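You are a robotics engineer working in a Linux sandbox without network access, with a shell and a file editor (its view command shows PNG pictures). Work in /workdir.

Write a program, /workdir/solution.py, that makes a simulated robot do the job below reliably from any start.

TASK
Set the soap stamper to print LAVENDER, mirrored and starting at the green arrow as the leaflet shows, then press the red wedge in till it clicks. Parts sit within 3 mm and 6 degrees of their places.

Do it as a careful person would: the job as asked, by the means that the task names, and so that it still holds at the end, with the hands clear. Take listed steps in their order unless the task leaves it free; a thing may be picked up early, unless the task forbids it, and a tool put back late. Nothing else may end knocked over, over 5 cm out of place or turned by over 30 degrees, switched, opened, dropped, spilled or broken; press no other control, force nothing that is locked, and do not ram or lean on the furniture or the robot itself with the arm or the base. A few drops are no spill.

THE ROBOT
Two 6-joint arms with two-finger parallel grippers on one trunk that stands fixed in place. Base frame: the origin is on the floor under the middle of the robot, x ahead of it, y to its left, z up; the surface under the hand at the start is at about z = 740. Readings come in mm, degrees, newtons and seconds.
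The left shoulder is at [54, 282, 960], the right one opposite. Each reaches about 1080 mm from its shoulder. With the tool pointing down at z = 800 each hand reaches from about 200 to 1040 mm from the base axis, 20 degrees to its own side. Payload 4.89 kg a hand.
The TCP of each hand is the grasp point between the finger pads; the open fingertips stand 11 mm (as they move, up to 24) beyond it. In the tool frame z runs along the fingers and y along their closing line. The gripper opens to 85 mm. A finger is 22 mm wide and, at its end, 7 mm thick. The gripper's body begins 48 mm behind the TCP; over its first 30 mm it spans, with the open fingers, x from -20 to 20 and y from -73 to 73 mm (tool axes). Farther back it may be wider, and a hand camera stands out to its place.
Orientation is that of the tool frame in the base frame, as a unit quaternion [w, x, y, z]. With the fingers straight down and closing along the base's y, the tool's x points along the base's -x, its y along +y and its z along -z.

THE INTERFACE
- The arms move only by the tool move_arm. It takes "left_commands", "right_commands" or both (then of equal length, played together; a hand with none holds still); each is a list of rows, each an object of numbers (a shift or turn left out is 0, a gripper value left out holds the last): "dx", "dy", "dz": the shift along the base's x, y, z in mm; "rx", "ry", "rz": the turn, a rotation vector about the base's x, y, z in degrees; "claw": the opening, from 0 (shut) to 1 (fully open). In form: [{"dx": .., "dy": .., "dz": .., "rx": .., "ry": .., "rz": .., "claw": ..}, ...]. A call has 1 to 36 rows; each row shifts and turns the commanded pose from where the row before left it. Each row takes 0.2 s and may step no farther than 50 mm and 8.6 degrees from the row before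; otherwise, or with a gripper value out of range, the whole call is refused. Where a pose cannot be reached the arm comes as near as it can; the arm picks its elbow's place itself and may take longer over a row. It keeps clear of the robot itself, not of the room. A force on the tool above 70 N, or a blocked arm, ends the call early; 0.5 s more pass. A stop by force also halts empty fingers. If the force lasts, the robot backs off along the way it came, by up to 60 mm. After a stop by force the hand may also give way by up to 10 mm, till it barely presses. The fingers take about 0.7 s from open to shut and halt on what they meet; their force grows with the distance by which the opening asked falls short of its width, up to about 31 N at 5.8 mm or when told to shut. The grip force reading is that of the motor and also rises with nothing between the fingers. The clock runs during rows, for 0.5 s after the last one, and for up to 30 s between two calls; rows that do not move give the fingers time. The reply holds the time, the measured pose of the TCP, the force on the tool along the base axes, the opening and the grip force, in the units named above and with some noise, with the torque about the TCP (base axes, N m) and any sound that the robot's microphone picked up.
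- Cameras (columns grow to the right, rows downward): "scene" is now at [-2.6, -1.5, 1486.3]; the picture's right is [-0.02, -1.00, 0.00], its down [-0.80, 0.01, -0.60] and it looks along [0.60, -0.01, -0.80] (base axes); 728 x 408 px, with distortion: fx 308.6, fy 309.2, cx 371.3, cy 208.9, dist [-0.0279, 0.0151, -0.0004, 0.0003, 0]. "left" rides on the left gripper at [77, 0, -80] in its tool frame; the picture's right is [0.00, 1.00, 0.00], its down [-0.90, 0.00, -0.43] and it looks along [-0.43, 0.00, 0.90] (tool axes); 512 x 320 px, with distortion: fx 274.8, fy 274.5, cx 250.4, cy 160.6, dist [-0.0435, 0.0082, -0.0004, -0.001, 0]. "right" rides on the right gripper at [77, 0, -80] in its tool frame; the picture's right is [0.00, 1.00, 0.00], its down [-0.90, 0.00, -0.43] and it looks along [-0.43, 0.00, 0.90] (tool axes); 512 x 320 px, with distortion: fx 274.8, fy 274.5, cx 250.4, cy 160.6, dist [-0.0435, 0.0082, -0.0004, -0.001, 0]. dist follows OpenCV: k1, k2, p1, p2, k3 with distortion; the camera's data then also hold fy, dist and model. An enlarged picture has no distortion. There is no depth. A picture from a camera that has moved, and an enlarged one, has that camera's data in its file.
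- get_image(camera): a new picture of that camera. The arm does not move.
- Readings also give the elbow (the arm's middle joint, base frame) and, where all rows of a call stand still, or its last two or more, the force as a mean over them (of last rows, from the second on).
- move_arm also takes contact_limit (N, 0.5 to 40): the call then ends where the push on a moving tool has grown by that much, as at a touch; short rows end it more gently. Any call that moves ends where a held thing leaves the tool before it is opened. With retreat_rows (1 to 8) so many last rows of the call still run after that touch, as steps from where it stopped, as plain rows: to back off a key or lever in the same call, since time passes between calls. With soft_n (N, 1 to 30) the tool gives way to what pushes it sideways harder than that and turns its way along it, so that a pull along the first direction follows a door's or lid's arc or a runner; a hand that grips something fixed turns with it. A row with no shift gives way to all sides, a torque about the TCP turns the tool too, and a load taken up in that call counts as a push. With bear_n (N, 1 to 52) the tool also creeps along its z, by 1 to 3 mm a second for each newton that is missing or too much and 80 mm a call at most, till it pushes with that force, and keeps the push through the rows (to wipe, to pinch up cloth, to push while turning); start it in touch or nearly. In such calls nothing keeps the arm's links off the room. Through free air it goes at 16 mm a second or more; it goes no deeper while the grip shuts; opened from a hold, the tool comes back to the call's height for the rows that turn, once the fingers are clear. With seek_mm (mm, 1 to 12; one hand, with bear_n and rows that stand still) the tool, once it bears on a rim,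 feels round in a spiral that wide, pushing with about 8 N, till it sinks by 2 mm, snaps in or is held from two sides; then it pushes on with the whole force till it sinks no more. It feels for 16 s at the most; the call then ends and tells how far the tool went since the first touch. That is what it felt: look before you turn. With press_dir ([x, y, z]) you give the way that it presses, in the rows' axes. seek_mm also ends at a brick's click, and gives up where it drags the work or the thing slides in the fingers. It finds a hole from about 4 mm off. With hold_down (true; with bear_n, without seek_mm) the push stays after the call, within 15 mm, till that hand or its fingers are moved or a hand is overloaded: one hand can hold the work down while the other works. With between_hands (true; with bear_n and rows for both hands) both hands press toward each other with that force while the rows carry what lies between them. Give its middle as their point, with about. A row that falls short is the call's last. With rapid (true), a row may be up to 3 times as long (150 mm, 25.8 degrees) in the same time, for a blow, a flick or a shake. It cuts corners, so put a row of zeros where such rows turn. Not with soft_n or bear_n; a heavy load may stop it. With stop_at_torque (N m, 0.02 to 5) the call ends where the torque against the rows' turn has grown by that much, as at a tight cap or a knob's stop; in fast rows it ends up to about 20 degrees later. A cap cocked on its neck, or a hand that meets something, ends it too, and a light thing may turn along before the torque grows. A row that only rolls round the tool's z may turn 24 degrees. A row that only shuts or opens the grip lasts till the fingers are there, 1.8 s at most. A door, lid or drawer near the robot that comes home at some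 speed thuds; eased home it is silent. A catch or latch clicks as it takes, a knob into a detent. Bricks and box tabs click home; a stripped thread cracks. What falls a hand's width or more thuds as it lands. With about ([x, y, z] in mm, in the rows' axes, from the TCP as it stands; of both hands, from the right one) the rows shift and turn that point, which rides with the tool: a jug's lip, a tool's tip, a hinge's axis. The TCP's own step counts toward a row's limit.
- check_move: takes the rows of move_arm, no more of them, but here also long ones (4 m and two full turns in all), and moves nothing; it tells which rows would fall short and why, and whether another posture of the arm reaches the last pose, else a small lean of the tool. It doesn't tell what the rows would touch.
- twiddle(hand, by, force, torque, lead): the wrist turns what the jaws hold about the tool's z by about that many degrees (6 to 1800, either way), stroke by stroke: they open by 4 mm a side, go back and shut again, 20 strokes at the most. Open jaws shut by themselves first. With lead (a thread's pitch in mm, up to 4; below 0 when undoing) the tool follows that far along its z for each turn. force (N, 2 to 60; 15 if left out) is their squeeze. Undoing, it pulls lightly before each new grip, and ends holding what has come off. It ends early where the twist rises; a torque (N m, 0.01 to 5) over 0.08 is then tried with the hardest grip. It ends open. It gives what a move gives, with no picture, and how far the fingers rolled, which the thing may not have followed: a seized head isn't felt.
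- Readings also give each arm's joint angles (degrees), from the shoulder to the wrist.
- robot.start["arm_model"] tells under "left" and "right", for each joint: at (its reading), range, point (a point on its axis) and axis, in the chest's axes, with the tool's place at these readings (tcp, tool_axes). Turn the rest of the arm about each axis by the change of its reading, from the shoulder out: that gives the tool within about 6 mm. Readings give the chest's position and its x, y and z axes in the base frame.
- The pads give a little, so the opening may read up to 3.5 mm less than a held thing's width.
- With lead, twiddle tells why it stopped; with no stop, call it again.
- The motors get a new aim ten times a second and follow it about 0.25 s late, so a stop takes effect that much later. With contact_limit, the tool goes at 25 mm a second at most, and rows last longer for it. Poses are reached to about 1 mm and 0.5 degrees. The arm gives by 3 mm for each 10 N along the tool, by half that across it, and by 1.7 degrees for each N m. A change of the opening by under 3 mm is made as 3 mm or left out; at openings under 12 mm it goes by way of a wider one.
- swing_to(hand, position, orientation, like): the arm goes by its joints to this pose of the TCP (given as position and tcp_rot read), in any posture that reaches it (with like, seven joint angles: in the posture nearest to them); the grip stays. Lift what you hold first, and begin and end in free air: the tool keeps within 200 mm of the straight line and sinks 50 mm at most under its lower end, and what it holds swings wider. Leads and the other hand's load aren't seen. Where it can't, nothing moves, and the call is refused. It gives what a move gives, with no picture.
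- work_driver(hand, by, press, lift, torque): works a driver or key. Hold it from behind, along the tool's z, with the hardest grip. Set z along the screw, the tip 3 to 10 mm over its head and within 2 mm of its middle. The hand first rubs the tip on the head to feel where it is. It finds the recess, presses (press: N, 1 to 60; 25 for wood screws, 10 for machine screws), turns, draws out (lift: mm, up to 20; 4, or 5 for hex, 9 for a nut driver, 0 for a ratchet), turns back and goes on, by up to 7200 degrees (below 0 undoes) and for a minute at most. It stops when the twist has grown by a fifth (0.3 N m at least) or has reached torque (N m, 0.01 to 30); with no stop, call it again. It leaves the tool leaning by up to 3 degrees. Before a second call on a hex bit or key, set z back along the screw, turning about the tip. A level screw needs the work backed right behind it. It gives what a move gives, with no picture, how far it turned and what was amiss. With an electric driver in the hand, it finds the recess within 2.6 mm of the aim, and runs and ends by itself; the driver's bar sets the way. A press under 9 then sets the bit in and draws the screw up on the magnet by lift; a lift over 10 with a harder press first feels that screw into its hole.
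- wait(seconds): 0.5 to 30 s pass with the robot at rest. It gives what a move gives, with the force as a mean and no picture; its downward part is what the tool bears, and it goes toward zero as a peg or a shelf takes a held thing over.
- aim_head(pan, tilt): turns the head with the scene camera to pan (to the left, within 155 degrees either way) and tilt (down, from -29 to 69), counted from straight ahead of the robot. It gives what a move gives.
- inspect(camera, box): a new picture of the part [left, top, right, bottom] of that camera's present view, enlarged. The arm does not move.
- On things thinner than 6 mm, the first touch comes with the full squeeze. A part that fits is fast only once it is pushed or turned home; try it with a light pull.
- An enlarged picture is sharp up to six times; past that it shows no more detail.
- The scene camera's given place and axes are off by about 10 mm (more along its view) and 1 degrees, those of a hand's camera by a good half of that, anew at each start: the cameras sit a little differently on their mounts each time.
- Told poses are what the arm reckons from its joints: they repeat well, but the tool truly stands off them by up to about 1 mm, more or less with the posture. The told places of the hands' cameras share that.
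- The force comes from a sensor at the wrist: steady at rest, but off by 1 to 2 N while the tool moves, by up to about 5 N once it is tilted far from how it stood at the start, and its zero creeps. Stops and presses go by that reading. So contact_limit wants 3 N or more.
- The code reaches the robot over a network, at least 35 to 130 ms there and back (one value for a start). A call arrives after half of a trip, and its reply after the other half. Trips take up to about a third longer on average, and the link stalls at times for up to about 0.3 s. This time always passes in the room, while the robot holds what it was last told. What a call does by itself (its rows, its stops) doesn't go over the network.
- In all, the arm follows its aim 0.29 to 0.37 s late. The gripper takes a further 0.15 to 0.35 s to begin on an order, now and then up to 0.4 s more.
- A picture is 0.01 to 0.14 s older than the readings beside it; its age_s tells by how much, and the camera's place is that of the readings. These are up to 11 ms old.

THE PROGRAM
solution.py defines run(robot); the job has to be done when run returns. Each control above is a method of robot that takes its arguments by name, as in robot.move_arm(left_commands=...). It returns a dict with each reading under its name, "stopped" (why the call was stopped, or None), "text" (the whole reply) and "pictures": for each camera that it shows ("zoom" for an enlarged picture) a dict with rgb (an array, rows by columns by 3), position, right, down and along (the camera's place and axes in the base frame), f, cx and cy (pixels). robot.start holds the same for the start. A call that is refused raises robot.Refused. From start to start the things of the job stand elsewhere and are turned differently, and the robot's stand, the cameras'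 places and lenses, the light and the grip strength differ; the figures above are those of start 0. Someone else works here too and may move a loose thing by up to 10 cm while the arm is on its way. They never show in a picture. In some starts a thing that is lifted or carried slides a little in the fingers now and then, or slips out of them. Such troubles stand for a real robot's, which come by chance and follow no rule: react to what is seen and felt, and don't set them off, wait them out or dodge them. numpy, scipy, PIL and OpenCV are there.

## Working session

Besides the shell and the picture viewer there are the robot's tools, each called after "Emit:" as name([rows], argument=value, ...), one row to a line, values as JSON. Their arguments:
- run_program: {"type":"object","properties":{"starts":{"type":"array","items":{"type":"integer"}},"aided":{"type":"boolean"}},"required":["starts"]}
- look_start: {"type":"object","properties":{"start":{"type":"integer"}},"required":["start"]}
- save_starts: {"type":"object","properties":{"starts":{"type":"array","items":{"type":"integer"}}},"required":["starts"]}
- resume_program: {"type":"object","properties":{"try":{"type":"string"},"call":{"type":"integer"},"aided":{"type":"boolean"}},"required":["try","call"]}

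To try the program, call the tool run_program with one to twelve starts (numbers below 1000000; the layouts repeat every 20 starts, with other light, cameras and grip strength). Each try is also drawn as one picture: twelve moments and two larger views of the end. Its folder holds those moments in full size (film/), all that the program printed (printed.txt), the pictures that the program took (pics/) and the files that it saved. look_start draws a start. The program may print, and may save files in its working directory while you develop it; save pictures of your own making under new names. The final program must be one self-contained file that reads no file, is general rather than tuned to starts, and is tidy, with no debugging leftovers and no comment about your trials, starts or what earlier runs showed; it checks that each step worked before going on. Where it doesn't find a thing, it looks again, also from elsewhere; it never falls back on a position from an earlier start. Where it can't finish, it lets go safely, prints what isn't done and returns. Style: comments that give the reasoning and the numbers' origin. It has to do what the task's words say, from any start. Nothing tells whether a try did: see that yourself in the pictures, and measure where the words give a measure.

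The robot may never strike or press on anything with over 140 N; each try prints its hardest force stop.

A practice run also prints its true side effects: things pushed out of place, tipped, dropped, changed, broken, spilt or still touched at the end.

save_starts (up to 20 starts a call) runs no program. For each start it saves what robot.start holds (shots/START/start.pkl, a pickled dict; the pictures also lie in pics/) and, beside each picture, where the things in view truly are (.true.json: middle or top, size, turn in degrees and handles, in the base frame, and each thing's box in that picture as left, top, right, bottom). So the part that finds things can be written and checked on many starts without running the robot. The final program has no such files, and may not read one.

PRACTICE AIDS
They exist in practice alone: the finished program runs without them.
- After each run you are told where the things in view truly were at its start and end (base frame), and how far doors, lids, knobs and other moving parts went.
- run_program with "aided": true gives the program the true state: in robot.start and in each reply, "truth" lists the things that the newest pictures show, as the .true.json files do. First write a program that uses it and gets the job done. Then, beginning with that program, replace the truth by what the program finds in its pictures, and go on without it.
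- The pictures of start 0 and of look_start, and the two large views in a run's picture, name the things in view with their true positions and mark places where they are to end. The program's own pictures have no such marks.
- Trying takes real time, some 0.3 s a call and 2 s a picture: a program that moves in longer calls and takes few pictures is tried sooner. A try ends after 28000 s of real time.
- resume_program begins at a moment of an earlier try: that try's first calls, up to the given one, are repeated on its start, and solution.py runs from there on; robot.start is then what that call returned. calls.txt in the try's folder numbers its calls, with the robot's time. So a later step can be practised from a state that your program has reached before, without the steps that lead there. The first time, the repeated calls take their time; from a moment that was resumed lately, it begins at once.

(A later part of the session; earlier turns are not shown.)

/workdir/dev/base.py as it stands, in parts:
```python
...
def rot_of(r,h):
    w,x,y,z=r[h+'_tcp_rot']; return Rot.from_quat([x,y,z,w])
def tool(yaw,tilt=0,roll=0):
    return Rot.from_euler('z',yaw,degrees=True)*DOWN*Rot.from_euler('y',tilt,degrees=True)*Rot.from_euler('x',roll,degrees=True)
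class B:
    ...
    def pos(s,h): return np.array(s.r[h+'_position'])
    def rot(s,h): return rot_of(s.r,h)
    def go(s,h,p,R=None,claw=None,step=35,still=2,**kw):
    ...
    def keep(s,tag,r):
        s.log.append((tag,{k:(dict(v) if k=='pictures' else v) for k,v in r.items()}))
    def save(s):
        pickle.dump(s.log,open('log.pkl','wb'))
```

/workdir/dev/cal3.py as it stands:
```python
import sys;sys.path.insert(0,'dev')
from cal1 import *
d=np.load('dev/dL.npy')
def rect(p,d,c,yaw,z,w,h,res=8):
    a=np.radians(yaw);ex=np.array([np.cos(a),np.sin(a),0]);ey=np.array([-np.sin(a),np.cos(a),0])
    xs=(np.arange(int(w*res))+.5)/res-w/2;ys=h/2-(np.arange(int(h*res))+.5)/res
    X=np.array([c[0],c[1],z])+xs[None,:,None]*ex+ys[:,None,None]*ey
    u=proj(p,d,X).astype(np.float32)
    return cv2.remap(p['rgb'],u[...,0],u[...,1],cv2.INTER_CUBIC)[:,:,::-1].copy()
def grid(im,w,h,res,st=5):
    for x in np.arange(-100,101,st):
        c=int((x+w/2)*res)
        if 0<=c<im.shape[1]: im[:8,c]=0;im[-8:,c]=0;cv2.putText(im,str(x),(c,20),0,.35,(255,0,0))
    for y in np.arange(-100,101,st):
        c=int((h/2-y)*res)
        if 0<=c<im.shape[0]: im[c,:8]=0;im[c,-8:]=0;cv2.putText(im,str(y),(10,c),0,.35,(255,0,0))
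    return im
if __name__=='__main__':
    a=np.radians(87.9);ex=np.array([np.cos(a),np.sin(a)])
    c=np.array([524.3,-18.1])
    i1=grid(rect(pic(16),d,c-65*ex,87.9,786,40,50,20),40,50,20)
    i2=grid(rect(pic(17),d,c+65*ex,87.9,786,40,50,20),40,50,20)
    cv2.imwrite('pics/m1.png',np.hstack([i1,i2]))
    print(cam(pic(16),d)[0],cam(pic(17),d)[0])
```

```bash
cd /workdir; cat > dev/cal4.py <<'EOF'
import sys;sys.path.insert(0,'dev')
from cal3 import *
import json
L5=pickle.load(open('runs/005_start0/log.pkl','rb'))
T=[t for t in json.load(open('shots/0/pics/000_scene.true.json'))['things'] if 'letter' in t['name'] or 'wedge' in t['name']]
ims=[]
for t,(tag,r) in zip(T,L5):
    p=r['pictures']['zoom']
    ims.append(grid(rect(p,d,t['centre'],t['yaw'],774.5,20,26,16),20,26,16,2))
if __name__=='__main__':
    cv2.imwrite('pics/m1.png',np.vstack([np.hstack(ims[:6]),np.hstack(ims[6:])]))
    cv2.imwrite('pics/m2.png',np.hstack([r['pictures']['zoom']['rgb'][:,:,::-1] for t,r in L5[12:]]))
EOF
python3 dev/cal4.py
```

```text
(no output)
```

View /workdir/pics/m1.png

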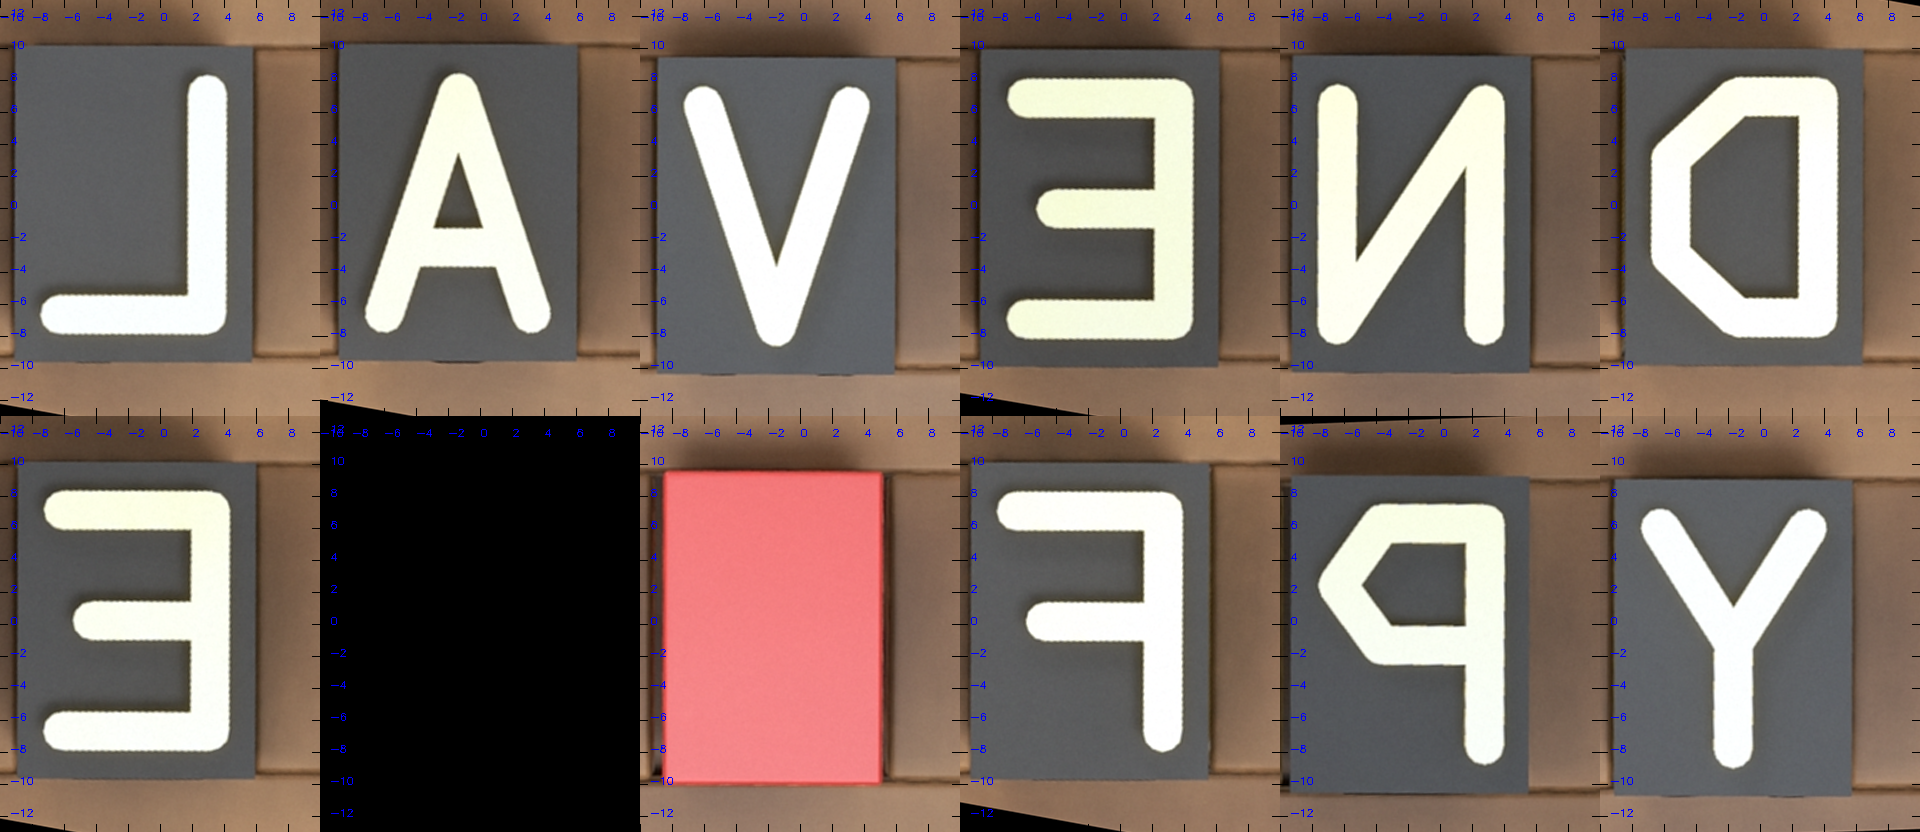

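View /workdir/pics/m2.png

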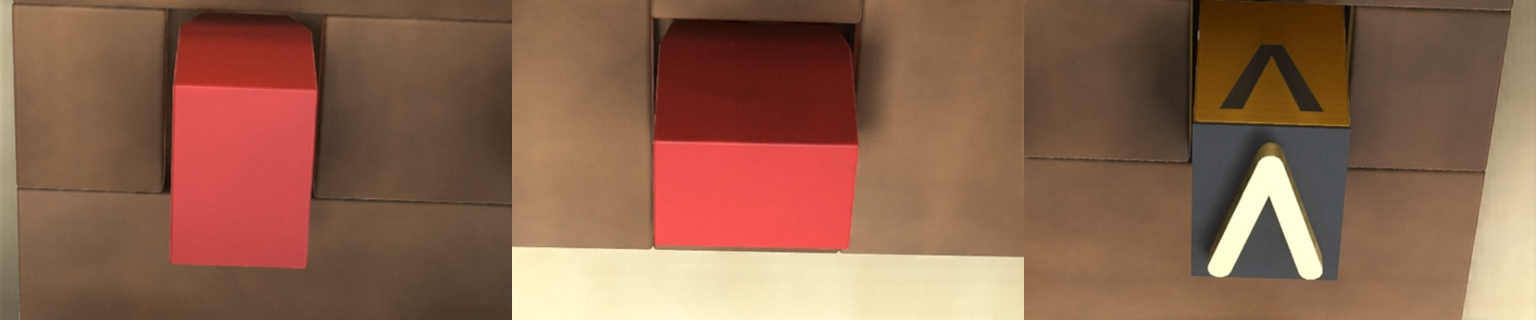

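```bash
cd /workdir; cat > /tmp/a.py <<'EOF'
import pickle,numpy as np,sys
sys.path.insert(0,'dev')
from base import *
for s in range(6):
    st=pickle.load(open(f'shots/{s}/start.pkl','rb'))
    for h in('left','right'):
        p=st['pictures'][h];R=rot_of(st,h)
        print(s,h,R.inv().apply(p['position']-np.array(st[h+'_position'])).round(2),R.inv().apply(p['along']).round(4),R.inv().apply(p['right']).round(4),p['f'],p['cx'],p['cy'],p['rgb'].shape)
    p=st['pictures']['scene'];print({k:v for k,v in p.items() if k!='rgb'},p['rgb'].shape)
EOF
python3 /tmp/a.py
cat dev/base.py > solution.py; cat >> solution.py <<'EOF'
def run(robot):
    b=B(robot)
    h='left'
    def rows(rs,**kw):
        b.r=robot.move_arm(**{h+'_commands':rs},**kw)
        print('  rows',rs[0],len(rs),kw,'->',b.r[h+'_position'],b.r[h+'_tcp_rot'],b.r[h+'_force'],b.r.get(h+'_mean force'),b.r[h+'_width'],b.r[h+'_grip_force'],b.r['stopped'],b.r['time'])
    def shot(box=[0,0,512,320]):
        r=robot.inspect(camera=h,box=box); b.keep('x',r)
    b.go(h,[450,194,850],tool(-80),claw=0.38)
    for i in range(3): rows([{'dx':0.}]*3)
    for d in (0.2,0.2,0.2,0.2,0.2,-0.2,-0.2,-0.2,-0.2,-0.2,0.5,0.5,-1,3,-3): rows([{'dx':d},{'dx':0.},{'dx':0.}])
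    for d in (0.3,0.3,-0.3,-0.3,5,-5): rows([{'dy':d},{'dx':0.},{'dx':0.}])
    for d in (0.3,0.3,-0.3,-0.3,-20,20): rows([{'dz':d},{'dx':0.},{'dx':0.}])
    for d in (0.3,0.3,-0.3,-0.3): rows([{'rz':d},{'dx':0.},{'dx':0.}])
    for c in (0.38,0.235,0.0):
        rows([{'claw':c}]);rows([{'dx':0.}]*3);shot([150,180,374,320])
        b.go(h,[450,194,770],tool(-80))
        rows([{'dz':-1}]*14,contact_limit=4);print(b.r['text'])
        rows([{'dx':0.}]*3)
        b.go(h,[450,194,790],tool(-80))
    b.save()
EOF
```

```text
0 left [ 77.1   1.7 -80.3] [-4.313e-01 -2.000e-04  9.022e-01] [1.e-04 1.e+00 3.e-04] 274.8 250.4 160.6 (320, 512, 3)
0 right [ 78.    0.7 -80.3] [-4.317e-01  2.000e-04  9.020e-01] [-1.e-04  1.e+00 -3.e-04] 274.8 250.4 160.6 (320, 512, 3)
{'position': array([  -2.6,   -1.5, 1486.3]), 'right': array([-0.018 , -0.9998,  0.    ]), 'down': array([-0.7971,  0.0144, -0.6037]), 'along': array([ 0.6036, -0.0109, -0.7972]), 'f': 308.6, 'cx': 371.3, 'cy': 208.9, 'fy': 309.2, 'dist': array([-0.0279,  0.0151, -0.0004,  0.0003,  0.    ]), 'model': 'radial', 'age_s': 0.027} (408, 728, 3)
1 left [ 78.    0.  -80.6] [-0.4304  0.      0.9026] [3.e-04 1.e+00 2.e-04] 274.8 250.4 160.6 (320, 512, 3)
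1 right [ 77.6   -1.34 -80.3 ] [-0.4296  0.      0.9031] [-0.  1.  0.] 274.8 250.4 160.6 (320, 512, 3)
{'position': array([  -4. ,   -7.9, 1485.1]), 'right': array([-0.0962, -0.9954,  0.    ]), 'down': array([-0.8021,  0.0775, -0.5922]), 'along': array([ 0.5894, -0.057 , -0.8058]), 'f': 276.0, 'cx': 371.3, 'cy': 208.9, 'fy': 276.5, 'dist': array([-0.0279,  0.0151, -0.0004,  0.0003,  0.    ]), 'model': 'radial', 'age_s': 0.031} (408, 728, 3)
2 left [ 77.9  -1.2 -81. ] [-0.4304  0.0017  0.9026] [ 0.0012  1.     -0.0013] 274.8 250.4 160.6 (320, 512, 3)
2 right [ 76.8  -1.9 -80.4] [-0.4308  0.0018  0.9025] [ 7.0e-04  1.0e+00 -1.7e-03] 274.8 250.4 160.6 (320, 512, 3)
{'position': array([-8.0000e-01,  1.9000e+00,  1.4887e+03]), 'right': array([ 0.0232, -0.9997,  0.    ]), 'down': array([-0.7798, -0.0181, -0.6258]), 'along': array([ 0.6256,  0.0145, -0.78  ]), 'f': 263.4, 'cx': 371.3, 'cy': 208.9, 'fy': 263.9, 'dist': array([-0.0279,  0.0151, -0.0004,  0.0003,  0.    ]), 'model': 'radial', 'age_s': 0.05} (408, 728, 3)
3 left [ 76.4  -1.3 -80.6] [-4.306e-01 -6.000e-04  9.026e-01] [1.e-04 1.e+00 6.e-04] 274.8 250.4 160.6 (320, 512, 3)
3 right [ 75.7  -0.2 -80.1] [-4.314e-01 -6.000e-04  9.021e-01] [4.e-04 1.e+00 9.e-04] 274.8 250.4 160.6 (320, 512, 3)
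{'position': array([-1.0000e+00,  1.4000e+00,  1.4883e+03]), 'right': array([ 0.0172, -0.9999,  0.    ]), 'down': array([-0.7824, -0.0135, -0.6226]), 'along': array([ 0.6225,  0.0107, -0.7825]), 'f': 336.0, 'cx': 371.3, 'cy': 208.9, 'fy': 336.6, 'dist': array([-0.0279,  0.0151, -0.0004,  0.0003,  0.    ]), 'model': 'radial', 'age_s': 0.042} (408, 728, 3)
4 left [ 76.2    1.55 -80.6 ] [-0.4306  0.      0.9025] [-4.e-04  1.e+00 -3.e-04] 274.8 250.4 160.6 (320, 512, 3)
4 right [ 78.    1.3 -80.2] [-4.311e-01  2.000e-04  9.024e-01] [9.e-04 1.e+00 2.e-04] 274.8 250.4 160.6 (320, 512, 3)
{'position': array([   3.3,  -10.7, 1487.5]), 'right': array([-0.1185, -0.993 ,  0.    ]), 'down': array([-0.7577,  0.0904, -0.6463]), 'along': array([ 0.6417, -0.0766, -0.7631]), 'f': 350.9, 'cx': 371.3, 'cy': 208.9, 'fy': 351.5, 'dist': array([-0.0279,  0.0151, -0.0004,  0.0003,  0.    ]), 'model': 'radial', 'age_s': 0.038} (408, 728, 3)
5 left [ 76.7    1.14 -80.5 ] [-0.4296  0.0012  0.903 ] [ 1.6e-03  1.0e+00 -6.0e-04] 274.8 250.4 160.6 (320, 512, 3)
5 right [ 77.8   0.8 -80.1] [-4.311e-01  2.000e-04  9.024e-01] [5.e-04 1.e+00 0.e+00] 274.8 250.4 160.6 (320, 512, 3)
{'position': array([   1.5,   -1.7, 1491.7]), 'right': array([-0.0192, -0.9998,  0.    ]), 'down': array([-0.7574,  0.0145, -0.6528]), 'along': array([ 0.6527, -0.0125, -0.7575]), 'f': 270.3, 'cx': 371.3, 'cy': 208.9, 'fy': 270.8, 'dist': array([-0.0279,  0.0151, -0.0004,  0.0003,  0.    ]), 'model': 'radial', 'age_s': 0.03} (408, 728, 3)
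```

Emit:
run_program(starts=[0], aided=true)

```text
start 0: the program ran to its end; ended at 76 s after 56 calls; force stops 0; side effects: none; picture: runs/006_start0/film.png
truly, at the start (base frame, mm): stamper block middle [525.0, -19.0, 763.0], turned 88.0 degrees; letter l block middle [539.0, 150.0, 761.0], turned -80.0 degrees; letter a block middle [576.0, 238.0, 761.0], turned -80.0 degrees; letter v block middle [546.0, -159.0, 761.0], turned -92.0 degrees; letter e block middle [525.0, 229.0, 761.0], turned -80.0 degrees; letter n block middle [598.0, -161.0, 761.0], turned -92.0 degrees; letter d block middle [583.0, 199.0, 761.0], turned -80.0 degrees; letter e block middle [590.0, 159.0, 761.0], turned -80.0 degrees; letter r block middle [595.0, -241.0, 761.0], turned -92.0 degrees; red wedge middle [543.0, -239.0, 759.0], turned -92.0 degrees; letter f block middle [532.0, 189.0, 761.0], turned -80.0 degrees; letter p block middle [597.0, -201.0, 761.0], turned -92.0 degrees; left type case middle [558.0, 194.0, 746.0], turned -80.0 degrees; letter y block middle [545.0, -199.0, 761.0], turned -92.0 degrees; right type case middle [571.0, -200.0, 746.0], turned -92.0 degrees; stamp leaflet middle [809.0, -19.0, 873.0], turned -103.0 degrees
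truly, at the end (base frame, mm): stamper block middle [525.0, -19.0, 763.0], turned 88.0 degrees; letter l block middle [539.0, 150.0, 761.0], turned -80.0 degrees; letter a block middle [576.0, 238.0, 761.0], turned -80.0 degrees; letter v block middle [546.0, -159.0, 761.0], turned -92.0 degrees; letter e block middle [525.0, 229.0, 761.0], turned -80.0 degrees; letter n block middle [598.0, -161.0, 761.0], turned -92.0 degrees; letter d block middle [583.0, 199.0, 761.0], turned -80.0 degrees; letter e block middle [590.0, 159.0, 761.0], turned -80.0 degrees; letter r block middle [595.0, -241.0, 761.0], turned -92.0 degrees; red wedge middle [543.0, -239.0, 759.0], turned -92.0 degrees; letter f block middle [532.0, 189.0, 761.0], turned -80.0 degrees; left type case middle [558.0, 194.0, 746.0], turned -80.0 degrees; letter p block middle [597.0, -201.0, 761.0], turned -92.0 degrees; letter y block middle [545.0, -199.0, 761.0], turned -92.0 degrees; right type case middle [571.0, -200.0, 746.0], turned -92.0 degrees; stamp leaflet middle [809.0, -19.0, 873.0], turned -103.0 degrees
.1, 959.9]
chest axes: [[1.0, 0.0, 0.0], [0.0, 1.0, 0.0], [0.0, 0.0, 1.0]]
head pan, tilt: [-1.0, 52.9]
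stopped in row 8 (left hand): the force on the tool changed by as much as was asked; the commanded pose now lies on the row's line, as far along as the tool got
  rows {'dx': 0.0} 3 {} -> [450.4, 194.1, 764.2] [-0.001, 0.643, 0.766, 0.001] [0.1, -0.1, 0.2] [0.2, 0.11, 0.23] 19.7 0.0 None 65.3
go left [450 194 790] -> [449.4, 194.1, 790.1] [-0.001, 0.643, 0.766, 0.001] [0.5, 0.3, -0.6] 19.7 None 66.6 [] [12.9, 17.1, 0.0, 131.4, 148.4, 90.1, -67.2]
  rows {'claw': 0.0} 1 {} -> [449.4, 194.1, 790.1] [-0.001, 0.643, 0.766, 0.001] [0.4, 0.4, -0.5] [0.47, 0.34, -0.39] 0.0 24.5 None 68.0
  rows {'dx': 0.0} 3 {} -> [449.4, 194.1, 790.1] [-0.001, 0.643, 0.766, 0.001] [0.5, 0.5, -0.3] [0.45, 0.4, -0.42] 0.0 24.7 None 69.3
go left [450 194 770] -> [450.0, 193.9, 769.9] [-0.001, 0.643, 0.766, 0.001] [0.2, 0.0, 0.3] 0.0 None 70.7 [] [12.9, 20.3, 0.0, 131.9, 152.2, 90.1, -67.2]
  rows {'dz': -1} 14 {'contact_limit': 4} -> [450.3, 194.0, 763.9] [-0.001, 0.643, 0.766, 0.001] [0.5, -0.8, 0.5] None 0.0 25.4 stopped in row 9 (left hand): the force on the tool changed by as much as was asked; the commanded pose now lies on the row's line, as far along as the tool got 73.1
time: 73.1
left_position: [450.3, 194.0, 763.9]
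left_tcp_rot: [-0.001, 0.643, 0.766, 0.001]
left_force: [0.5, -0.8, 0.5]
left_wrist_torque: [0.1, 0.03, 0.01]
left_width: 0.0
left_grip_force: 25.4
left_joint angles: [12.8, 21.3, 0.0, 131.9, 153.2, 90.1, -67.2]
left_elbow: [208.9, 379.0, 1356.0]
right_position: [658.6, -203.5, 1019.3]
right_tcp_rot: [0.0, 0.0, 1.0, 0.0]
right_force: [-0.1, -0.3, -0.3]
right_wrist_torque: [0.06, -0.04, 0.01]
right_width: 85.2
right_grip_force: 0.0
right_joint angles: [7.7, 19.7, 0.0, 85.0, 104.6, 90.0, 7.7]
right_elbow: [201.0, -393.8, 1359.9]
left joints allow a turn about the tool's z of: [100.0, -240.0]
chest position: [-0.2, 0.1, 959.9]
chest axes: [[1.0, 0.0, 0.0], [0.0, 1.0, 0.0], [0.0, 0.0, 1.0]]
head pan, tilt: [-1.0, 52.9]
stopped in row 9 (left hand): the force on the tool changed by as much as was asked; the commanded pose now lies on the row's line, as far along as the tool got
  rows {'dx': 0.0} 3 {} -> [450.3, 194.0, 763.9] [-0.001, 0.643, 0.766, 0.001] [0.4, -0.8, 0.2] [0.35, -0.61, 0.41] 0.0 24.7 None 74.4
go left [450 194 790] -> [449.9, 193.8, 790.4] [0.002, 0.643, 0.766, -0.003] [0.1, 0.0, -0.6] 0.0 None 75.8 [] [12.6, 17.0, 0.0, 131.4, 148.6, 89.6, -67.4]
```

```bash
cd /workdir; grep -v '^right_\|^chest\|elbow\|^head' runs/006_start0/printed.txt | cut -c1-220
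```

```text
go left [450 194 850] -> [449.8, 194.1, 849.5] [-0.003, 0.644, 0.765, 0.0] [0.7, -0.1, -0.6] 32.9 None 3.3 [] [12.8, 8.8, 0.0, 128.4, 137.0, 90.1, -67.2]
  rows {'dx': 0.0} 3 {} -> [449.9, 194.1, 849.5] [-0.003, 0.643, 0.766, 0.0] [0.6, -0.3, -0.5] [0.66, -0.07, -0.47] 32.9 0.1 None 4.6
  rows {'dx': 0.0} 3 {} -> [449.9, 194.1, 849.5] [-0.003, 0.643, 0.766, 0.0] [0.6, 0.0, -0.6] [0.7, -0.03, -0.49] 32.9 0.0 None 6.0
  rows {'dx': 0.0} 3 {} -> [449.9, 194.1, 849.5] [-0.003, 0.643, 0.766, 0.0] [0.6, -0.2, -0.4] [0.71, -0.03, -0.51] 32.9 0.0 None 7.3
  rows {'dx': 0.2} 3 {} -> [449.9, 194.1, 849.5] [-0.003, 0.643, 0.766, 0.0] [0.8, -0.3, -0.4] [0.71, -0.06, -0.49] 32.9 0.1 None 8.6
  rows {'dx': 0.2} 3 {} -> [449.9, 194.1, 849.5] [-0.003, 0.643, 0.766, 0.0] [0.8, -0.1, -0.6] [0.66, -0.12, -0.46] 32.9 0.0 None 10.0
  rows {'dx': 0.2} 3 {} -> [449.9, 194.1, 849.5] [-0.003, 0.643, 0.766, 0.0] [0.6, -0.3, -0.4] [0.67, -0.09, -0.45] 32.9 0.1 None 11.3
  rows {'dx': 0.2} 3 {} -> [449.9, 194.1, 849.5] [-0.003, 0.643, 0.766, 0.0] [0.8, -0.2, -0.6] [0.65, -0.12, -0.44] 32.9 0.1 None 12.6
  rows {'dx': 0.2} 3 {} -> [450.9, 193.4, 849.7] [-0.003, 0.643, 0.766, 0.0] [0.7, 0.2, -0.6] [0.53, 0.29, -0.3] 32.9 0.1 None 14.0
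  rows {'dx': -0.2} 3 {} -> [450.9, 193.4, 849.6] [-0.003, 0.643, 0.766, 0.0] [0.6, 0.4, -0.3] [0.53, 0.35, -0.34] 32.9 0.2 None 15.3
  rows {'dx': -0.2} 3 {} -> [450.9, 193.4, 849.6] [-0.003, 0.643, 0.766, 0.0] [0.7, 0.3, -0.5] [0.56, 0.3, -0.35] 32.9 0.0 None 16.6
  rows {'dx': -0.2} 3 {} -> [449.7, 193.3, 849.8] [-0.003, 0.643, 0.766, 0.0] [0.6, -0.2, -0.1] [0.6, -0.05, -0.18] 32.9 0.1 None 17.9
  rows {'dx': -0.2} 3 {} -> [449.8, 193.3, 849.8] [-0.003, 0.643, 0.766, 0.0] [0.6, 0.2, -0.2] [0.67, -0.09, -0.15] 32.9 0.1 None 19.3
  rows {'dx': -0.2} 3 {} -> [449.8, 193.3, 849.8] [-0.003, 0.643, 0.766, 0.0] [0.9, -0.1, -0.2] [0.67, -0.09, -0.12] 32.9 0.0 None 20.6
  rows {'dx': 0.5} 3 {} -> [449.8, 193.3, 849.8] [-0.003, 0.643, 0.766, 0.0] [0.6, -0.1, -0.3] [0.71, -0.08, -0.1] 32.9 0.0 None 21.9
  rows {'dx': 0.5} 3 {} -> [451.0, 193.4, 849.7] [-0.003, 0.643, 0.766, 0.0] [0.4, -0.2, -0.1] [0.36, -0.16, -0.17] 32.9 0.0 None 23.3
  rows {'dx': -1} 3 {} -> [450.0, 193.3, 849.8] [-0.003, 0.643, 0.766, 0.0] [0.3, -0.2, 0.2] [0.31, -0.06, 0.0] 32.9 0.0 None 24.6
  rows {'dx': 3} 3 {} -> [453.1, 193.2, 849.9] [-0.003, 0.643, 0.766, 0.0] [-0.2, -0.3, 0.1] [0.0, -0.19, 0.03] 32.9 0.0 None 25.9
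  rows {'dx': -3} 3 {} -> [449.9, 193.1, 849.8] [-0.003, 0.643, 0.766, 0.0] [0.7, -0.1, 0.1] [0.54, 0.0, -0.07] 32.9 0.0 None 27.3
  rows {'dy': 0.3} 3 {} -> [449.8, 194.1, 849.7] [-0.003, 0.643, 0.766, 0.0] [0.2, 0.0, -0.4] [0.34, 0.03, -0.45] 32.9 0.0 None 28.6
  rows {'dy': 0.3} 3 {} -> [449.8, 194.1, 849.7] [-0.003, 0.643, 0.766, 0.0] [0.4, -0.1, -0.3] [0.3, -0.06, -0.48] 32.9 0.0 None 29.9
  rows {'dy': -0.3} 3 {} -> [449.8, 194.1, 849.7] [-0.003, 0.643, 0.766, 0.0] [0.4, 0.0, -0.5] [0.33, -0.05, -0.48] 32.9 0.0 None 31.3
  rows {'dy': -0.3} 3 {} -> [449.8, 194.1, 849.7] [-0.003, 0.643, 0.766, 0.0] [0.3, -0.1, -0.5] [0.34, -0.01, -0.52] 32.9 0.1 None 32.6
  rows {'dy': 5} 3 {} -> [450.1, 198.7, 849.6] [-0.003, 0.643, 0.766, 0.0] [0.2, -0.6, -0.2] [0.29, -0.4, -0.11] 32.9 0.2 None 33.9
  rows {'dy': -5} 3 {} -> [449.8, 193.5, 849.8] [-0.003, 0.643, 0.766, 0.0] [0.9, 0.2, -0.1] [0.81, 0.15, -0.3] 32.9 0.1 None 35.3
  rows {'dz': 0.3} 3 {} -> [449.9, 193.6, 849.9] [-0.003, 0.643, 0.766, 0.0] [0.8, 0.4, 0.0] [0.77, 0.33, -0.17] 32.9 0.1 None 36.6
  rows {'dz': 0.3} 3 {} -> [449.8, 193.6, 849.8] [-0.003, 0.643, 0.766, 0.0] [0.7, 0.4, -0.3] [0.77, 0.35, -0.19] 32.9 0.1 None 38.0
  rows {'dz': -0.3} 3 {} -> [449.8, 193.6, 849.8] [-0.003, 0.643, 0.766, 0.0] [0.9, 0.2, -0.2] [0.8, 0.34, -0.18] 32.9 0.1 None 39.3
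  rows {'dz': -0.3} 3 {} -> [449.8, 193.6, 849.8] [-0.003, 0.643, 0.766, 0.0] [0.9, 0.2, -0.3] [0.83, 0.3, -0.2] 32.9 0.0 None 40.6
  rows {'dz': -20} 3 {} -> [450.2, 193.7, 829.5] [-0.003, 0.643, 0.766, 0.0] [0.4, 0.0, 0.1] [0.76, 0.14, 0.13] 32.9 0.1 None 42.0
  rows {'dz': 20} 3 {} -> [450.0, 193.6, 849.9] [-0.001, 0.643, 0.766, 0.001] [0.4, -0.3, -0.5] [0.1, -0.16, -0.3] 32.9 0.1 None 43.3
  rows {'rz': 0.3} 3 {} -> [450.0, 193.6, 849.8] [-0.001, 0.639, 0.769, 0.001] [0.2, -0.2, -0.2] [0.41, -0.36, -0.32] 32.9 0.0 None 44.6
  rows {'rz': 0.3} 3 {} -> [450.0, 193.6, 849.8] [-0.001, 0.639, 0.769, 0.001] [0.5, -0.2, -0.4] [0.35, -0.4, -0.27] 32.9 0.0 None 46.0
  rows {'rz': -0.3} 3 {} -> [450.0, 193.6, 849.8] [-0.001, 0.639, 0.769, 0.001] [0.4, -0.6, -0.1] [0.34, -0.45, -0.25] 32.9 0.0 None 47.3
  rows {'rz': -0.3} 3 {} -> [450.0, 193.6, 849.8] [-0.001, 0.643, 0.766, 0.001] [0.5, -0.1, 0.0] [0.36, -0.17, -0.02] 32.9 0.1 None 48.6
  rows {'claw': 0.38} 1 {} -> [450.0, 193.5, 849.8] [-0.001, 0.643, 0.766, 0.001] [0.4, -0.1, -0.1] [0.31, -0.14, 0.0] 32.9 0.0 None 49.6
  rows {'dx': 0.0} 3 {} -> [450.0, 193.5, 849.8] [-0.001, 0.643, 0.766, 0.001] [0.2, 0.1, -0.1] [0.34, -0.15, -0.01] 32.9 0.0 None 50.9
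go left [450 194 770] -> [449.6, 194.2, 769.8] [-0.001, 0.643, 0.766, 0.001] [-0.1, 0.1, 0.3] 32.9 None 52.7 [] [12.8, 20.3, 0.0, 131.9, 152.2, 90.1, -67.2]
  rows {'dz': -1} 14 {'contact_limit': 4} -> [449.6, 194.2, 763.3] [-0.001, 0.643, 0.766, 0.001] [0.2, 0.1, 0.4] None 32.9 0.0 stopped in row 9 (left hand): the force on the tool changed by as much as was asked; the comm
time: 55.1
left_position: [449.6, 194.2, 763.3]
left_tcp_rot: [-0.001, 0.643, 0.766, 0.001]
left_force: [0.2, 0.1, 0.4]
left_wrist_torque: [-0.04, 0.0, 0.01]
left_width: 32.9
left_grip_force: 0.0
left_joint angles: [12.8, 21.3, 0.0, 132.1, 153.3, 90.1, -67.2]
left joints allow a turn about the tool's z of: [100.0, -240.0]
stopped in row 9 (left hand): the force on the tool changed by as much as was asked; the commanded pose now lies on the row's line, as far along as the tool got
  rows {'dx': 0.0} 3 {} -> [449.6, 194.2, 763.4] [-0.001, 0.643, 0.766, 0.001] [-0.1, 0.1, 0.3] [-0.05, 0.11, 0.37] 32.9 0.1 None 56.4
go left [450 194 790] -> [450.0, 194.2, 790.1] [0.002, 0.643, 0.766, -0.003] [0.2, -0.3, -1.0] 32.9 None 57.8 [] [12.5, 17.0, 0.0, 131.4, 148.6, 89.6, -67.5]
  rows {'claw': 0.235} 1 {} -> [450.0, 194.2, 790.2] [0.002, 0.643, 0.766, -0.003] [0.3, -0.1, -0.9] [0.24, -0.17, -0.78] 19.7 0.0 None 59.1
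  rows {'dx': 0.0} 3 {} -> [450.0, 194.2, 790.2] [0.002, 0.643, 0.766, -0.003] [0.1, -0.3, -0.6] [0.2, -0.17, -0.78] 19.7 0.1 None 60.4
go left [450 194 770] -> [450.4, 193.9, 769.6] [-0.001, 0.643, 0.766, 0.001] [0.3, -0.1, -0.3] 19.7 None 61.8 [] [12.8, 20.4, 0.0, 131.8, 152.2, 90.1, -67.2]
  rows {'dz': -1} 14 {'contact_limit': 4} -> [450.4, 194.1, 764.2] [-0.001, 0.643, 0.766, 0.001] [0.4, -0.1, 0.3] None 19.7 0.1 stopped in row 8 (left hand): the force on the tool changed by as much as was asked; the com
time: 64.0
left_position: [450.4, 194.1, 764.2]
left_tcp_rot: [-0.001, 0.643, 0.766, 0.001]
left_force: [0.4, -0.1, 0.3]
left_wrist_torque: [-0.01, 0.04, 0.0]
left_width: 19.7
left_grip_force: 0.1
left_joint angles: [12.8, 21.2, 0.0, 131.9, 153.2, 90.1, -67.2]
left joints allow a turn about the tool's z of: [100.0, -240.0]
stopped in row 8 (left hand): the force on the tool changed by as much as was asked; the commanded pose now lies on the row's line, as far along as the tool got
  rows {'dx': 0.0} 3 {} -> [450.4, 194.1, 764.2] [-0.001, 0.643, 0.766, 0.001] [0.1, -0.1, 0.2] [0.2, 0.11, 0.23] 19.7 0.0 None 65.3
go left [450 194 790] -> [449.4, 194.1, 790.1] [-0.001, 0.643, 0.766, 0.001] [0.5, 0.3, -0.6] 19.7 None 66.6 [] [12.9, 17.1, 0.0, 131.4, 148.4, 90.1, -67.2]
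  rows {'claw': 0.0} 1 {} -> [449.4, 194.1, 790.1] [-0.001, 0.643, 0.766, 0.001] [0.4, 0.4, -0.5] [0.47, 0.34, -0.39] 0.0 24.5 None 68.0
  rows {'dx': 0.0} 3 {} -> [449.4, 194.1, 790.1] [-0.001, 0.643, 0.766, 0.001] [0.5, 0.5, -0.3] [0.45, 0.4, -0.42] 0.0 24.7 None 69.3
go left [450 194 770] -> [450.0, 193.9, 769.9] [-0.001, 0.643, 0.766, 0.001] [0.2, 0.0, 0.3] 0.0 None 70.7 [] [12.9, 20.3, 0.0, 131.9, 152.2, 90.1, -67.2]
  rows {'dz': -1} 14 {'contact_limit': 4} -> [450.3, 194.0, 763.9] [-0.001, 0.643, 0.766, 0.001] [0.5, -0.8, 0.5] None 0.0 25.4 stopped in row 9 (left hand): the force on the tool changed by as much as was asked; the com
time: 73.1
left_position: [450.3, 194.0, 763.9]
left_tcp_rot: [-0.001, 0.643, 0.766, 0.001]
left_force: [0.5, -0.8, 0.5]
left_wrist_torque: [0.1, 0.03, 0.01]
left_width: 0.0
left_grip_force: 25.4
left_joint angles: [12.8, 21.3, 0.0, 131.9, 153.2, 90.1, -67.2]
left joints allow a turn about the tool's z of: [100.0, -240.0]
stopped in row 9 (left hand): the force on the tool changed by as much as was asked; the commanded pose now lies on the row's line, as far along as the tool got
  rows {'dx': 0.0} 3 {} -> [450.3, 194.0, 763.9] [-0.001, 0.643, 0.766, 0.001] [0.4, -0.8, 0.2] [0.35, -0.61, 0.41] 0.0 24.7 None 74.4
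go left [450 194 790] -> [449.9, 193.8, 790.4] [0.002, 0.643, 0.766, -0.003] [0.1, 0.0, -0.6] 0.0 None 75.8 [] [12.6, 17.0, 0.0, 131.4, 148.6, 89.6, -67.4]
```

```bash
cd /workdir; cat dev/base.py > solution.py; cat >> solution.py <<'EOF'
def run(robot):
    b=B(robot)
    h='left'
    cmd=b.pos(h).copy(); R0=b.rot(h)
    rng=np.random.default_rng(0)
    def to(p,n=1,tag=''):
        nonlocal cmd
        d=(np.array(p,float)-cmd);n=max(n,int(np.ceil(np.linalg.norm(d)/40)));d=d/n
        b.r=robot.move_arm(left_commands=[dict(dx=d[0],dy=d[1],dz=d[2])]*n+[{'dx':0.}])
        cmd=np.array(p,float)
        print(tag,np.round(d*n,1),n,'cmd',np.round(cmd,2),'err',np.round(b.pos(h)-cmd,1),np.round((b.rot(h)*R0.inv()).as_rotvec(degrees=True),1),b.r[h+'_joint angles'])
    T=np.array([540,20,850.])
    to(T)
    for i in range(10):
        v=rng.normal(size=3);v*= (10 if i<5 else 3)/np.linalg.norm(v)
        to(T+v);to(T,tag='  back')
    for i in range(12): to(T+[0,0.25*i,0],tag='y')
    for i in range(12): to(T+[0.25*i,3,0],tag='x')
    for i in range(10): to(T+[3,3,-3*i],n=3,tag='z')
EOF
```

```text
(no output)
```

Emit:
run_program(starts=[0], aided=true)

```text
start 0: the program ran to its end; ended at 68 s after 55 calls; force stops 0; side effects: none; picture: runs/007_start0/film.png
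truly, at the start (base frame, mm): stamper block middle [525.0, -19.0, 763.0], turned 88.0 degrees; letter l block middle [539.0, 150.0, 761.0], turned -80.0 degrees; letter a block middle [576.0, 238.0, 761.0], turned -80.0 degrees; letter v block middle [546.0, -159.0, 761.0], turned -92.0 degrees; letter e block middle [525.0, 229.0, 761.0], turned -80.0 degrees; letter n block middle [598.0, -161.0, 761.0], turned -92.0 degrees; letter d block middle [583.0, 199.0, 761.0], turned -80.0 degrees; letter e block middle [590.0, 159.0, 761.0], turned -80.0 degrees; letter r block middle [595.0, -241.0, 761.0], turned -92.0 degrees; red wedge middle [543.0, -239.0, 759.0], turned -92.0 degrees; letter f block middle [532.0, 189.0, 761.0], turned -80.0 degrees; letter p block middle [597.0, -201.0, 761.0], turned -92.0 degrees; left type case middle [558.0, 194.0, 746.0], turned -80.0 degrees; letter y block middle [545.0, -199.0, 761.0], turned -92.0 degrees; right type case middle [571.0, -200.0, 746.0], turned -92.0 degrees; stamp leaflet middle [809.0, -19.0, 873.0], turned -103.0 degrees
truly, at the end (base frame, mm): stamper block middle [578.0, -7.0, 763.0], turned 92.0 degrees; letter l block middle [539.0, 150.0, 761.0], turned -80.0 degrees; letter a block middle [576.0, 238.0, 761.0], turned -80.0 degrees; letter v block middle [546.0, -159.0, 761.0], turned -92.0 degrees; letter e block middle [525.0, 229.0, 761.0], turned -80.0 degrees; letter n block middle [598.0, -161.0, 761.0], turned -92.0 degrees; letter d block middle [583.0, 199.0, 761.0], turned -80.0 degrees; letter e block middle [590.0, 159.0, 761.0], turned -80.0 degrees; letter r block middle [595.0, -241.0, 761.0], turned -92.0 degrees; red wedge middle [543.0, -239.0, 759.0], turned -92.0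 degrees; letter f block middle [532.0, 189.0, 761.0], turned -80.0 degrees; left type case middle [558.0, 194.0, 746.0], turned -80.0 degrees; letter y block middle [545.0, -199.0, 761.0], turned -92.0 degrees; right type case middle [571.0, -200.0, 746.0], turned -92.0 degrees; letter p block middle [597.0, -201.0, 761.0], turned -92.0 degrees; stamp leaflet middle [809.0, -19.0, 873.0], turned -103.0 degrees
0. 0.] [27.3, 28.2, 0.0, 100.1, 128.3, 90.0, 27.3]
x [0.2 0.  0. ] 1 cmd [540.25  23.   850.  ] err [-1.  -0.8 -0.3] [0. 0. 0.] [27.3, 28.2, 0.0, 100.1, 128.3, 90.0, 27.3]
x [0.2 0.  0. ] 1 cmd [540.5  23.  850. ] err [-0.4 -0.2 -0.2] [0. 0. 0.] [27.2, 28.2, 0.0, 100.1, 128.3, 90.0, 27.2]
x [0.2 0.  0. ] 1 cmd [540.75  23.   850.  ] err [-0.6 -0.2 -0.2] [0. 0. 0.] [27.2, 28.2, 0.0, 100.1, 128.3, 90.0, 27.2]
x [0.2 0.  0. ] 1 cmd [541.  23. 850.] err [-0.9 -0.2 -0.2] [0. 0. 0.] [27.2, 28.2, 0.0, 100.1, 128.3, 90.0, 27.2]
x [0.2 0.  0. ] 1 cmd [541.25  23.   850.  ] err [-1.1 -0.2 -0.2] [0. 0. 0.] [27.2, 28.2, 0.0, 100.1, 128.3, 90.0, 27.2]
x [0.2 0.  0. ] 1 cmd [541.5  23.  850. ] err [-0.2 -0.1  0.1] [0. 0. 0.] [27.1, 28.3, 0.0, 99.9, 128.2, 90.0, 27.1]
x [0.2 0.  0. ] 1 cmd [541.75  23.   850.  ] err [-0.5 -0.1  0.1] [0. 0. 0.] [27.1, 28.3, 0.0, 99.9, 128.2, 90.0, 27.2]
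x [0.2 0.  0. ] 1 cmd [542.  23. 850.] err [-0.8 -0.1  0.1] [0. 0. 0.] [27.1, 28.3, 0.0, 99.9, 128.2, 90.0, 27.2]
x [0.2 0.  0. ] 1 cmd [542.25  23.   850.  ] err [-1.  -0.1  0.1] [0. 0. 0.] [27.1, 28.3, 0.0, 99.9, 128.2, 90.0, 27.2]
x [0.2 0.  0. ] 1 cmd [542.5  23.  850. ] err [-1.3 -0.1  0.1] [0. 0. 0.] [27.1, 28.3, 0.0, 99.9, 128.2, 90.0, 27.2]
x [0.2 0.  0. ] 1 cmd [542.75  23.   850.  ] err [-0.8  0.  -0.1] [0. 0. 0.] [27.1, 28.3, 0.0, 99.8, 128.1, 90.0, 27.1]
z [0.2 0.  0. ] 3 cmd [543.  23. 850.] err [-1.  0.  0.] [0. 0. 0.] [27.1, 28.3, 0.0, 99.8, 128.2, 90.0, 27.1]
z [ 0.  0. -3.] 3 cmd [543.  23. 847.] err [-0.7 -0.2 -0.5] [0. 0. 0.] [27.1, 28.6, 0.0, 99.9, 128.6, 90.0, 27.1]
z [ 0.  0. -3.] 3 cmd [543.  23. 844.] err [-0.8 -0.2 -0.3] [0. 0. 0.] [27.1, 28.9, 0.0, 100.1, 128.9, 90.0, 27.1]
z [ 0.  0. -3.] 3 cmd [543.  23. 841.] err [-0.8 -0.2 -0.5] [0. 0. 0.] [27.1, 29.1, 0.0, 100.2, 129.3, 90.0, 27.1]
z [ 0.  0. -3.] 3 cmd [543.  23. 838.] err [-0.8 -0.3 -0.3] [0. 0. 0.] [27.1, 29.4, 0.0, 100.3, 129.7, 90.0, 27.1]
z [ 0.  0. -3.] 3 cmd [543.  23. 835.] err [-0.9  0.  -0.3] [0. 0. 0.] [27.1, 29.6, 0.0, 100.4, 130.1, 90.0, 27.1]
z [ 0.  0. -3.] 3 cmd [543.  23. 832.] err [-0.7 -0.4 -0.4] [0. 0. 0.] [27.1, 29.9, 0.0, 100.6, 130.5, 90.0, 27.1]
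z [ 0.  0. -3.] 3 cmd [543.  23. 829.] err [-0.9 -0.3 -0.2] [0. 0. 0.] [27.1, 30.2, 0.0, 100.7, 130.9, 90.0, 27.1]
z [ 0.  0. -3.] 3 cmd [543.  23. 826.] err [-0.9 -0.5 -0.3] [0. 0. 0.] [27.1, 30.5, 0.0, 100.8, 131.2, 90.0, 27.1]
z [ 0.  0. -3.] 3 cmd [543.  23. 823.] err [-0.8 -0.1 -0.2] [0. 0. 0.] [27.1, 30.7, 0.0, 100.9, 131.6, 90.0, 27.1]
```

```bash
cd /workdir; head -28 runs/007_start0/printed.txt | cut -c1-220
```

```text
 [ -51.8 -241.9 -159.4] 8 cmd [540.  20. 850.] err [-1.1 -0.1 -0.8] [0. 0. 0.] [27.5, 28.3, 0.0, 99.9, 128.2, 90.0, 27.5]
 [ 1.9 -2.   9.6] 1 cmd [541.89  18.02 859.62] err [-0.6  0.3  0.1] [0. 0. 0.] [27.5, 27.8, 0.0, 98.9, 126.7, 90.0, 27.5]
  back [-1.9  2.  -9.6] 1 cmd [540.  20. 850.] err [-0.5  0.3  0.3] [0. 0. 0.] [27.4, 28.3, 0.0, 99.9, 128.1, 90.0, 27.4]
 [ 1.6 -8.2  5.5] 1 cmd [541.6   11.82 855.52] err [-0.1  0.4 -0.2] [0. 0. 0.] [28.0, 28.6, 0.0, 98.4, 127.0, 90.0, 28.0]
  back [-1.6  8.2 -5.5] 1 cmd [540.  20. 850.] err [-0.6  0.5  0.4] [0. 0. 0.] [27.4, 28.2, 0.0, 99.9, 128.2, 90.0, 27.4]
 [ 7.4  5.4 -4. ] 1 cmd [547.42  25.39 846.  ] err [-0.6 -0.1  0.1] [0. 0. 0.] [26.7, 28.9, 0.0, 99.6, 128.5, 90.0, 26.7]
  back [-7.4 -5.4  4. ] 1 cmd [540.  20. 850.] err [-0.7  0.5  0.4] [0. 0. 0.] [27.4, 28.2, 0.0, 99.9, 128.1, 90.0, 27.4]
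 [-9.  -4.4  0.3] 1 cmd [531.03  15.58 850.29] err [-0.4  0.3 -0.1] [0. 0. 0.] [28.2, 27.8, 0.0, 100.6, 128.4, 90.0, 28.2]
  back [ 9.   4.4 -0.3] 1 cmd [540.  20. 850.] err [-0.8  0.5  0.5] [0. 0. 0.] [27.4, 28.3, 0.0, 99.9, 128.1, 90.0, 27.4]
 [-8.8 -0.8 -4.7] 1 cmd [531.22  19.17 845.29] err [-0.3  0.5  0. ] [0. 0. 0.] [27.8, 28.0, 0.0, 101.2, 129.3, 90.0, 27.9]
  back [8.8 0.8 4.7] 1 cmd [540.  20. 850.] err [-0.6  0.4 -0.5] [0. 0. 0.] [27.4, 28.3, 0.0, 99.9, 128.2, 90.0, 27.4]
 [-2.3 -1.7 -1. ] 1 cmd [537.73  18.31 849.02] err [-0.3  0.1 -0.4] [0. 0. 0.] [27.7, 28.4, 0.0, 100.0, 128.4, 90.0, 27.7]
  back [2.3 1.7 1. ] 1 cmd [540.  20. 850.] err [-0.7  0.6 -0.2] [0. 0. 0.] [27.4, 28.3, 0.0, 99.9, 128.2, 90.0, 27.4]
 [ 1.1  2.8 -0.3] 1 cmd [541.09  22.77 849.66] err [-0.2  0.7 -0.2] [0. 0. 0.] [27.1, 28.2, 0.0, 100.1, 128.3, 90.0, 27.1]
  back [-1.1 -2.8  0.3] 1 cmd [540.  20. 850.] err [-0.5  0.2 -0.3] [0. 0. 0.] [27.4, 28.3, 0.0, 99.9, 128.2, 90.0, 27.4]
 [ 2.6 -1.3  0.7] 1 cmd [542.63  18.72 850.68] err [-0.2  0.4 -0.1] [0. 0. 0.] [27.4, 28.6, 0.0, 99.3, 127.9, 90.0, 27.4]
  back [-2.6  1.3 -0.7] 1 cmd [540.  20. 850.] err [ 0.3  0.3 -0.3] [0. 0. 0.] [27.4, 28.4, 0.0, 99.8, 128.2, 90.0, 27.4]
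 [ 2.3  0.2 -1.9] 1 cmd [542.31  20.24 848.1 ] err [-0.  -0.1 -0.5] [0. 0. 0.] [27.3, 28.7, 0.0, 99.6, 128.3, 90.0, 27.3]
  back [-2.3 -0.2  1.9] 1 cmd [540.  20. 850.] err [-0.6  0.2 -0.2] [0. 0. 0.] [27.4, 28.3, 0.0, 99.9, 128.2, 90.0, 27.5]
 [-2.6 -1.3  0.6] 1 cmd [537.37  18.7  850.63] err [-0.1  0.6  0.2] [0. 0. 0.] [27.6, 28.1, 0.0, 100.0, 128.1, 90.0, 27.6]
  back [ 2.6  1.3 -0.6] 1 cmd [540.  20. 850.] err [-0.9  0.2 -0.4] [0. 0. 0.] [27.4, 28.3, 0.0, 99.9, 128.2, 90.0, 27.5]
y [0. 0. 0.] 1 cmd [540.  20. 850.] err [-0.9  0.2 -0.4] [0. 0. 0.] [27.4, 28.3, 0.0, 99.9, 128.2, 90.0, 27.5]
y [0.  0.2 0. ] 1 cmd [540.    20.25 850.  ] err [-0.9 -0.1 -0.4] [0. 0. 0.] [27.4, 28.3, 0.0, 99.9, 128.2, 90.0, 27.5]
y [0.  0.2 0. ] 1 cmd [540.   20.5 850. ] err [-0.9 -0.3 -0.4] [0. 0. 0.] [27.4, 28.3, 0.0, 99.9, 128.2, 90.0, 27.5]
y [0.  0.2 0. ] 1 cmd [540.    20.75 850.  ] err [-0.7  0.4  0. ] [0. 0. 0.] [27.3, 28.2, 0.0, 100.0, 128.3, 90.0, 27.4]
y [0.  0.2 0. ] 1 cmd [540.  21. 850.] err [-0.7  0.2  0. ] [0. 0. 0.] [27.3, 28.2, 0.0, 100.0, 128.2, 90.0, 27.4]
y [0.  0.2 0. ] 1 cmd [540.    21.25 850.  ] err [-0.7 -0.1  0. ] [0. 0. 0.] [27.3, 28.2, 0.0, 100.0, 128.2, 90.0, 27.4]
y [0.  0.2 0. ] 1 cmd [540.   21.5 850. ] err [-0.7 -0.3  0. ] [0. 0. 0.] [27.3, 28.2, 0.0, 100.0, 128.2, 90.0, 27.4]
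```

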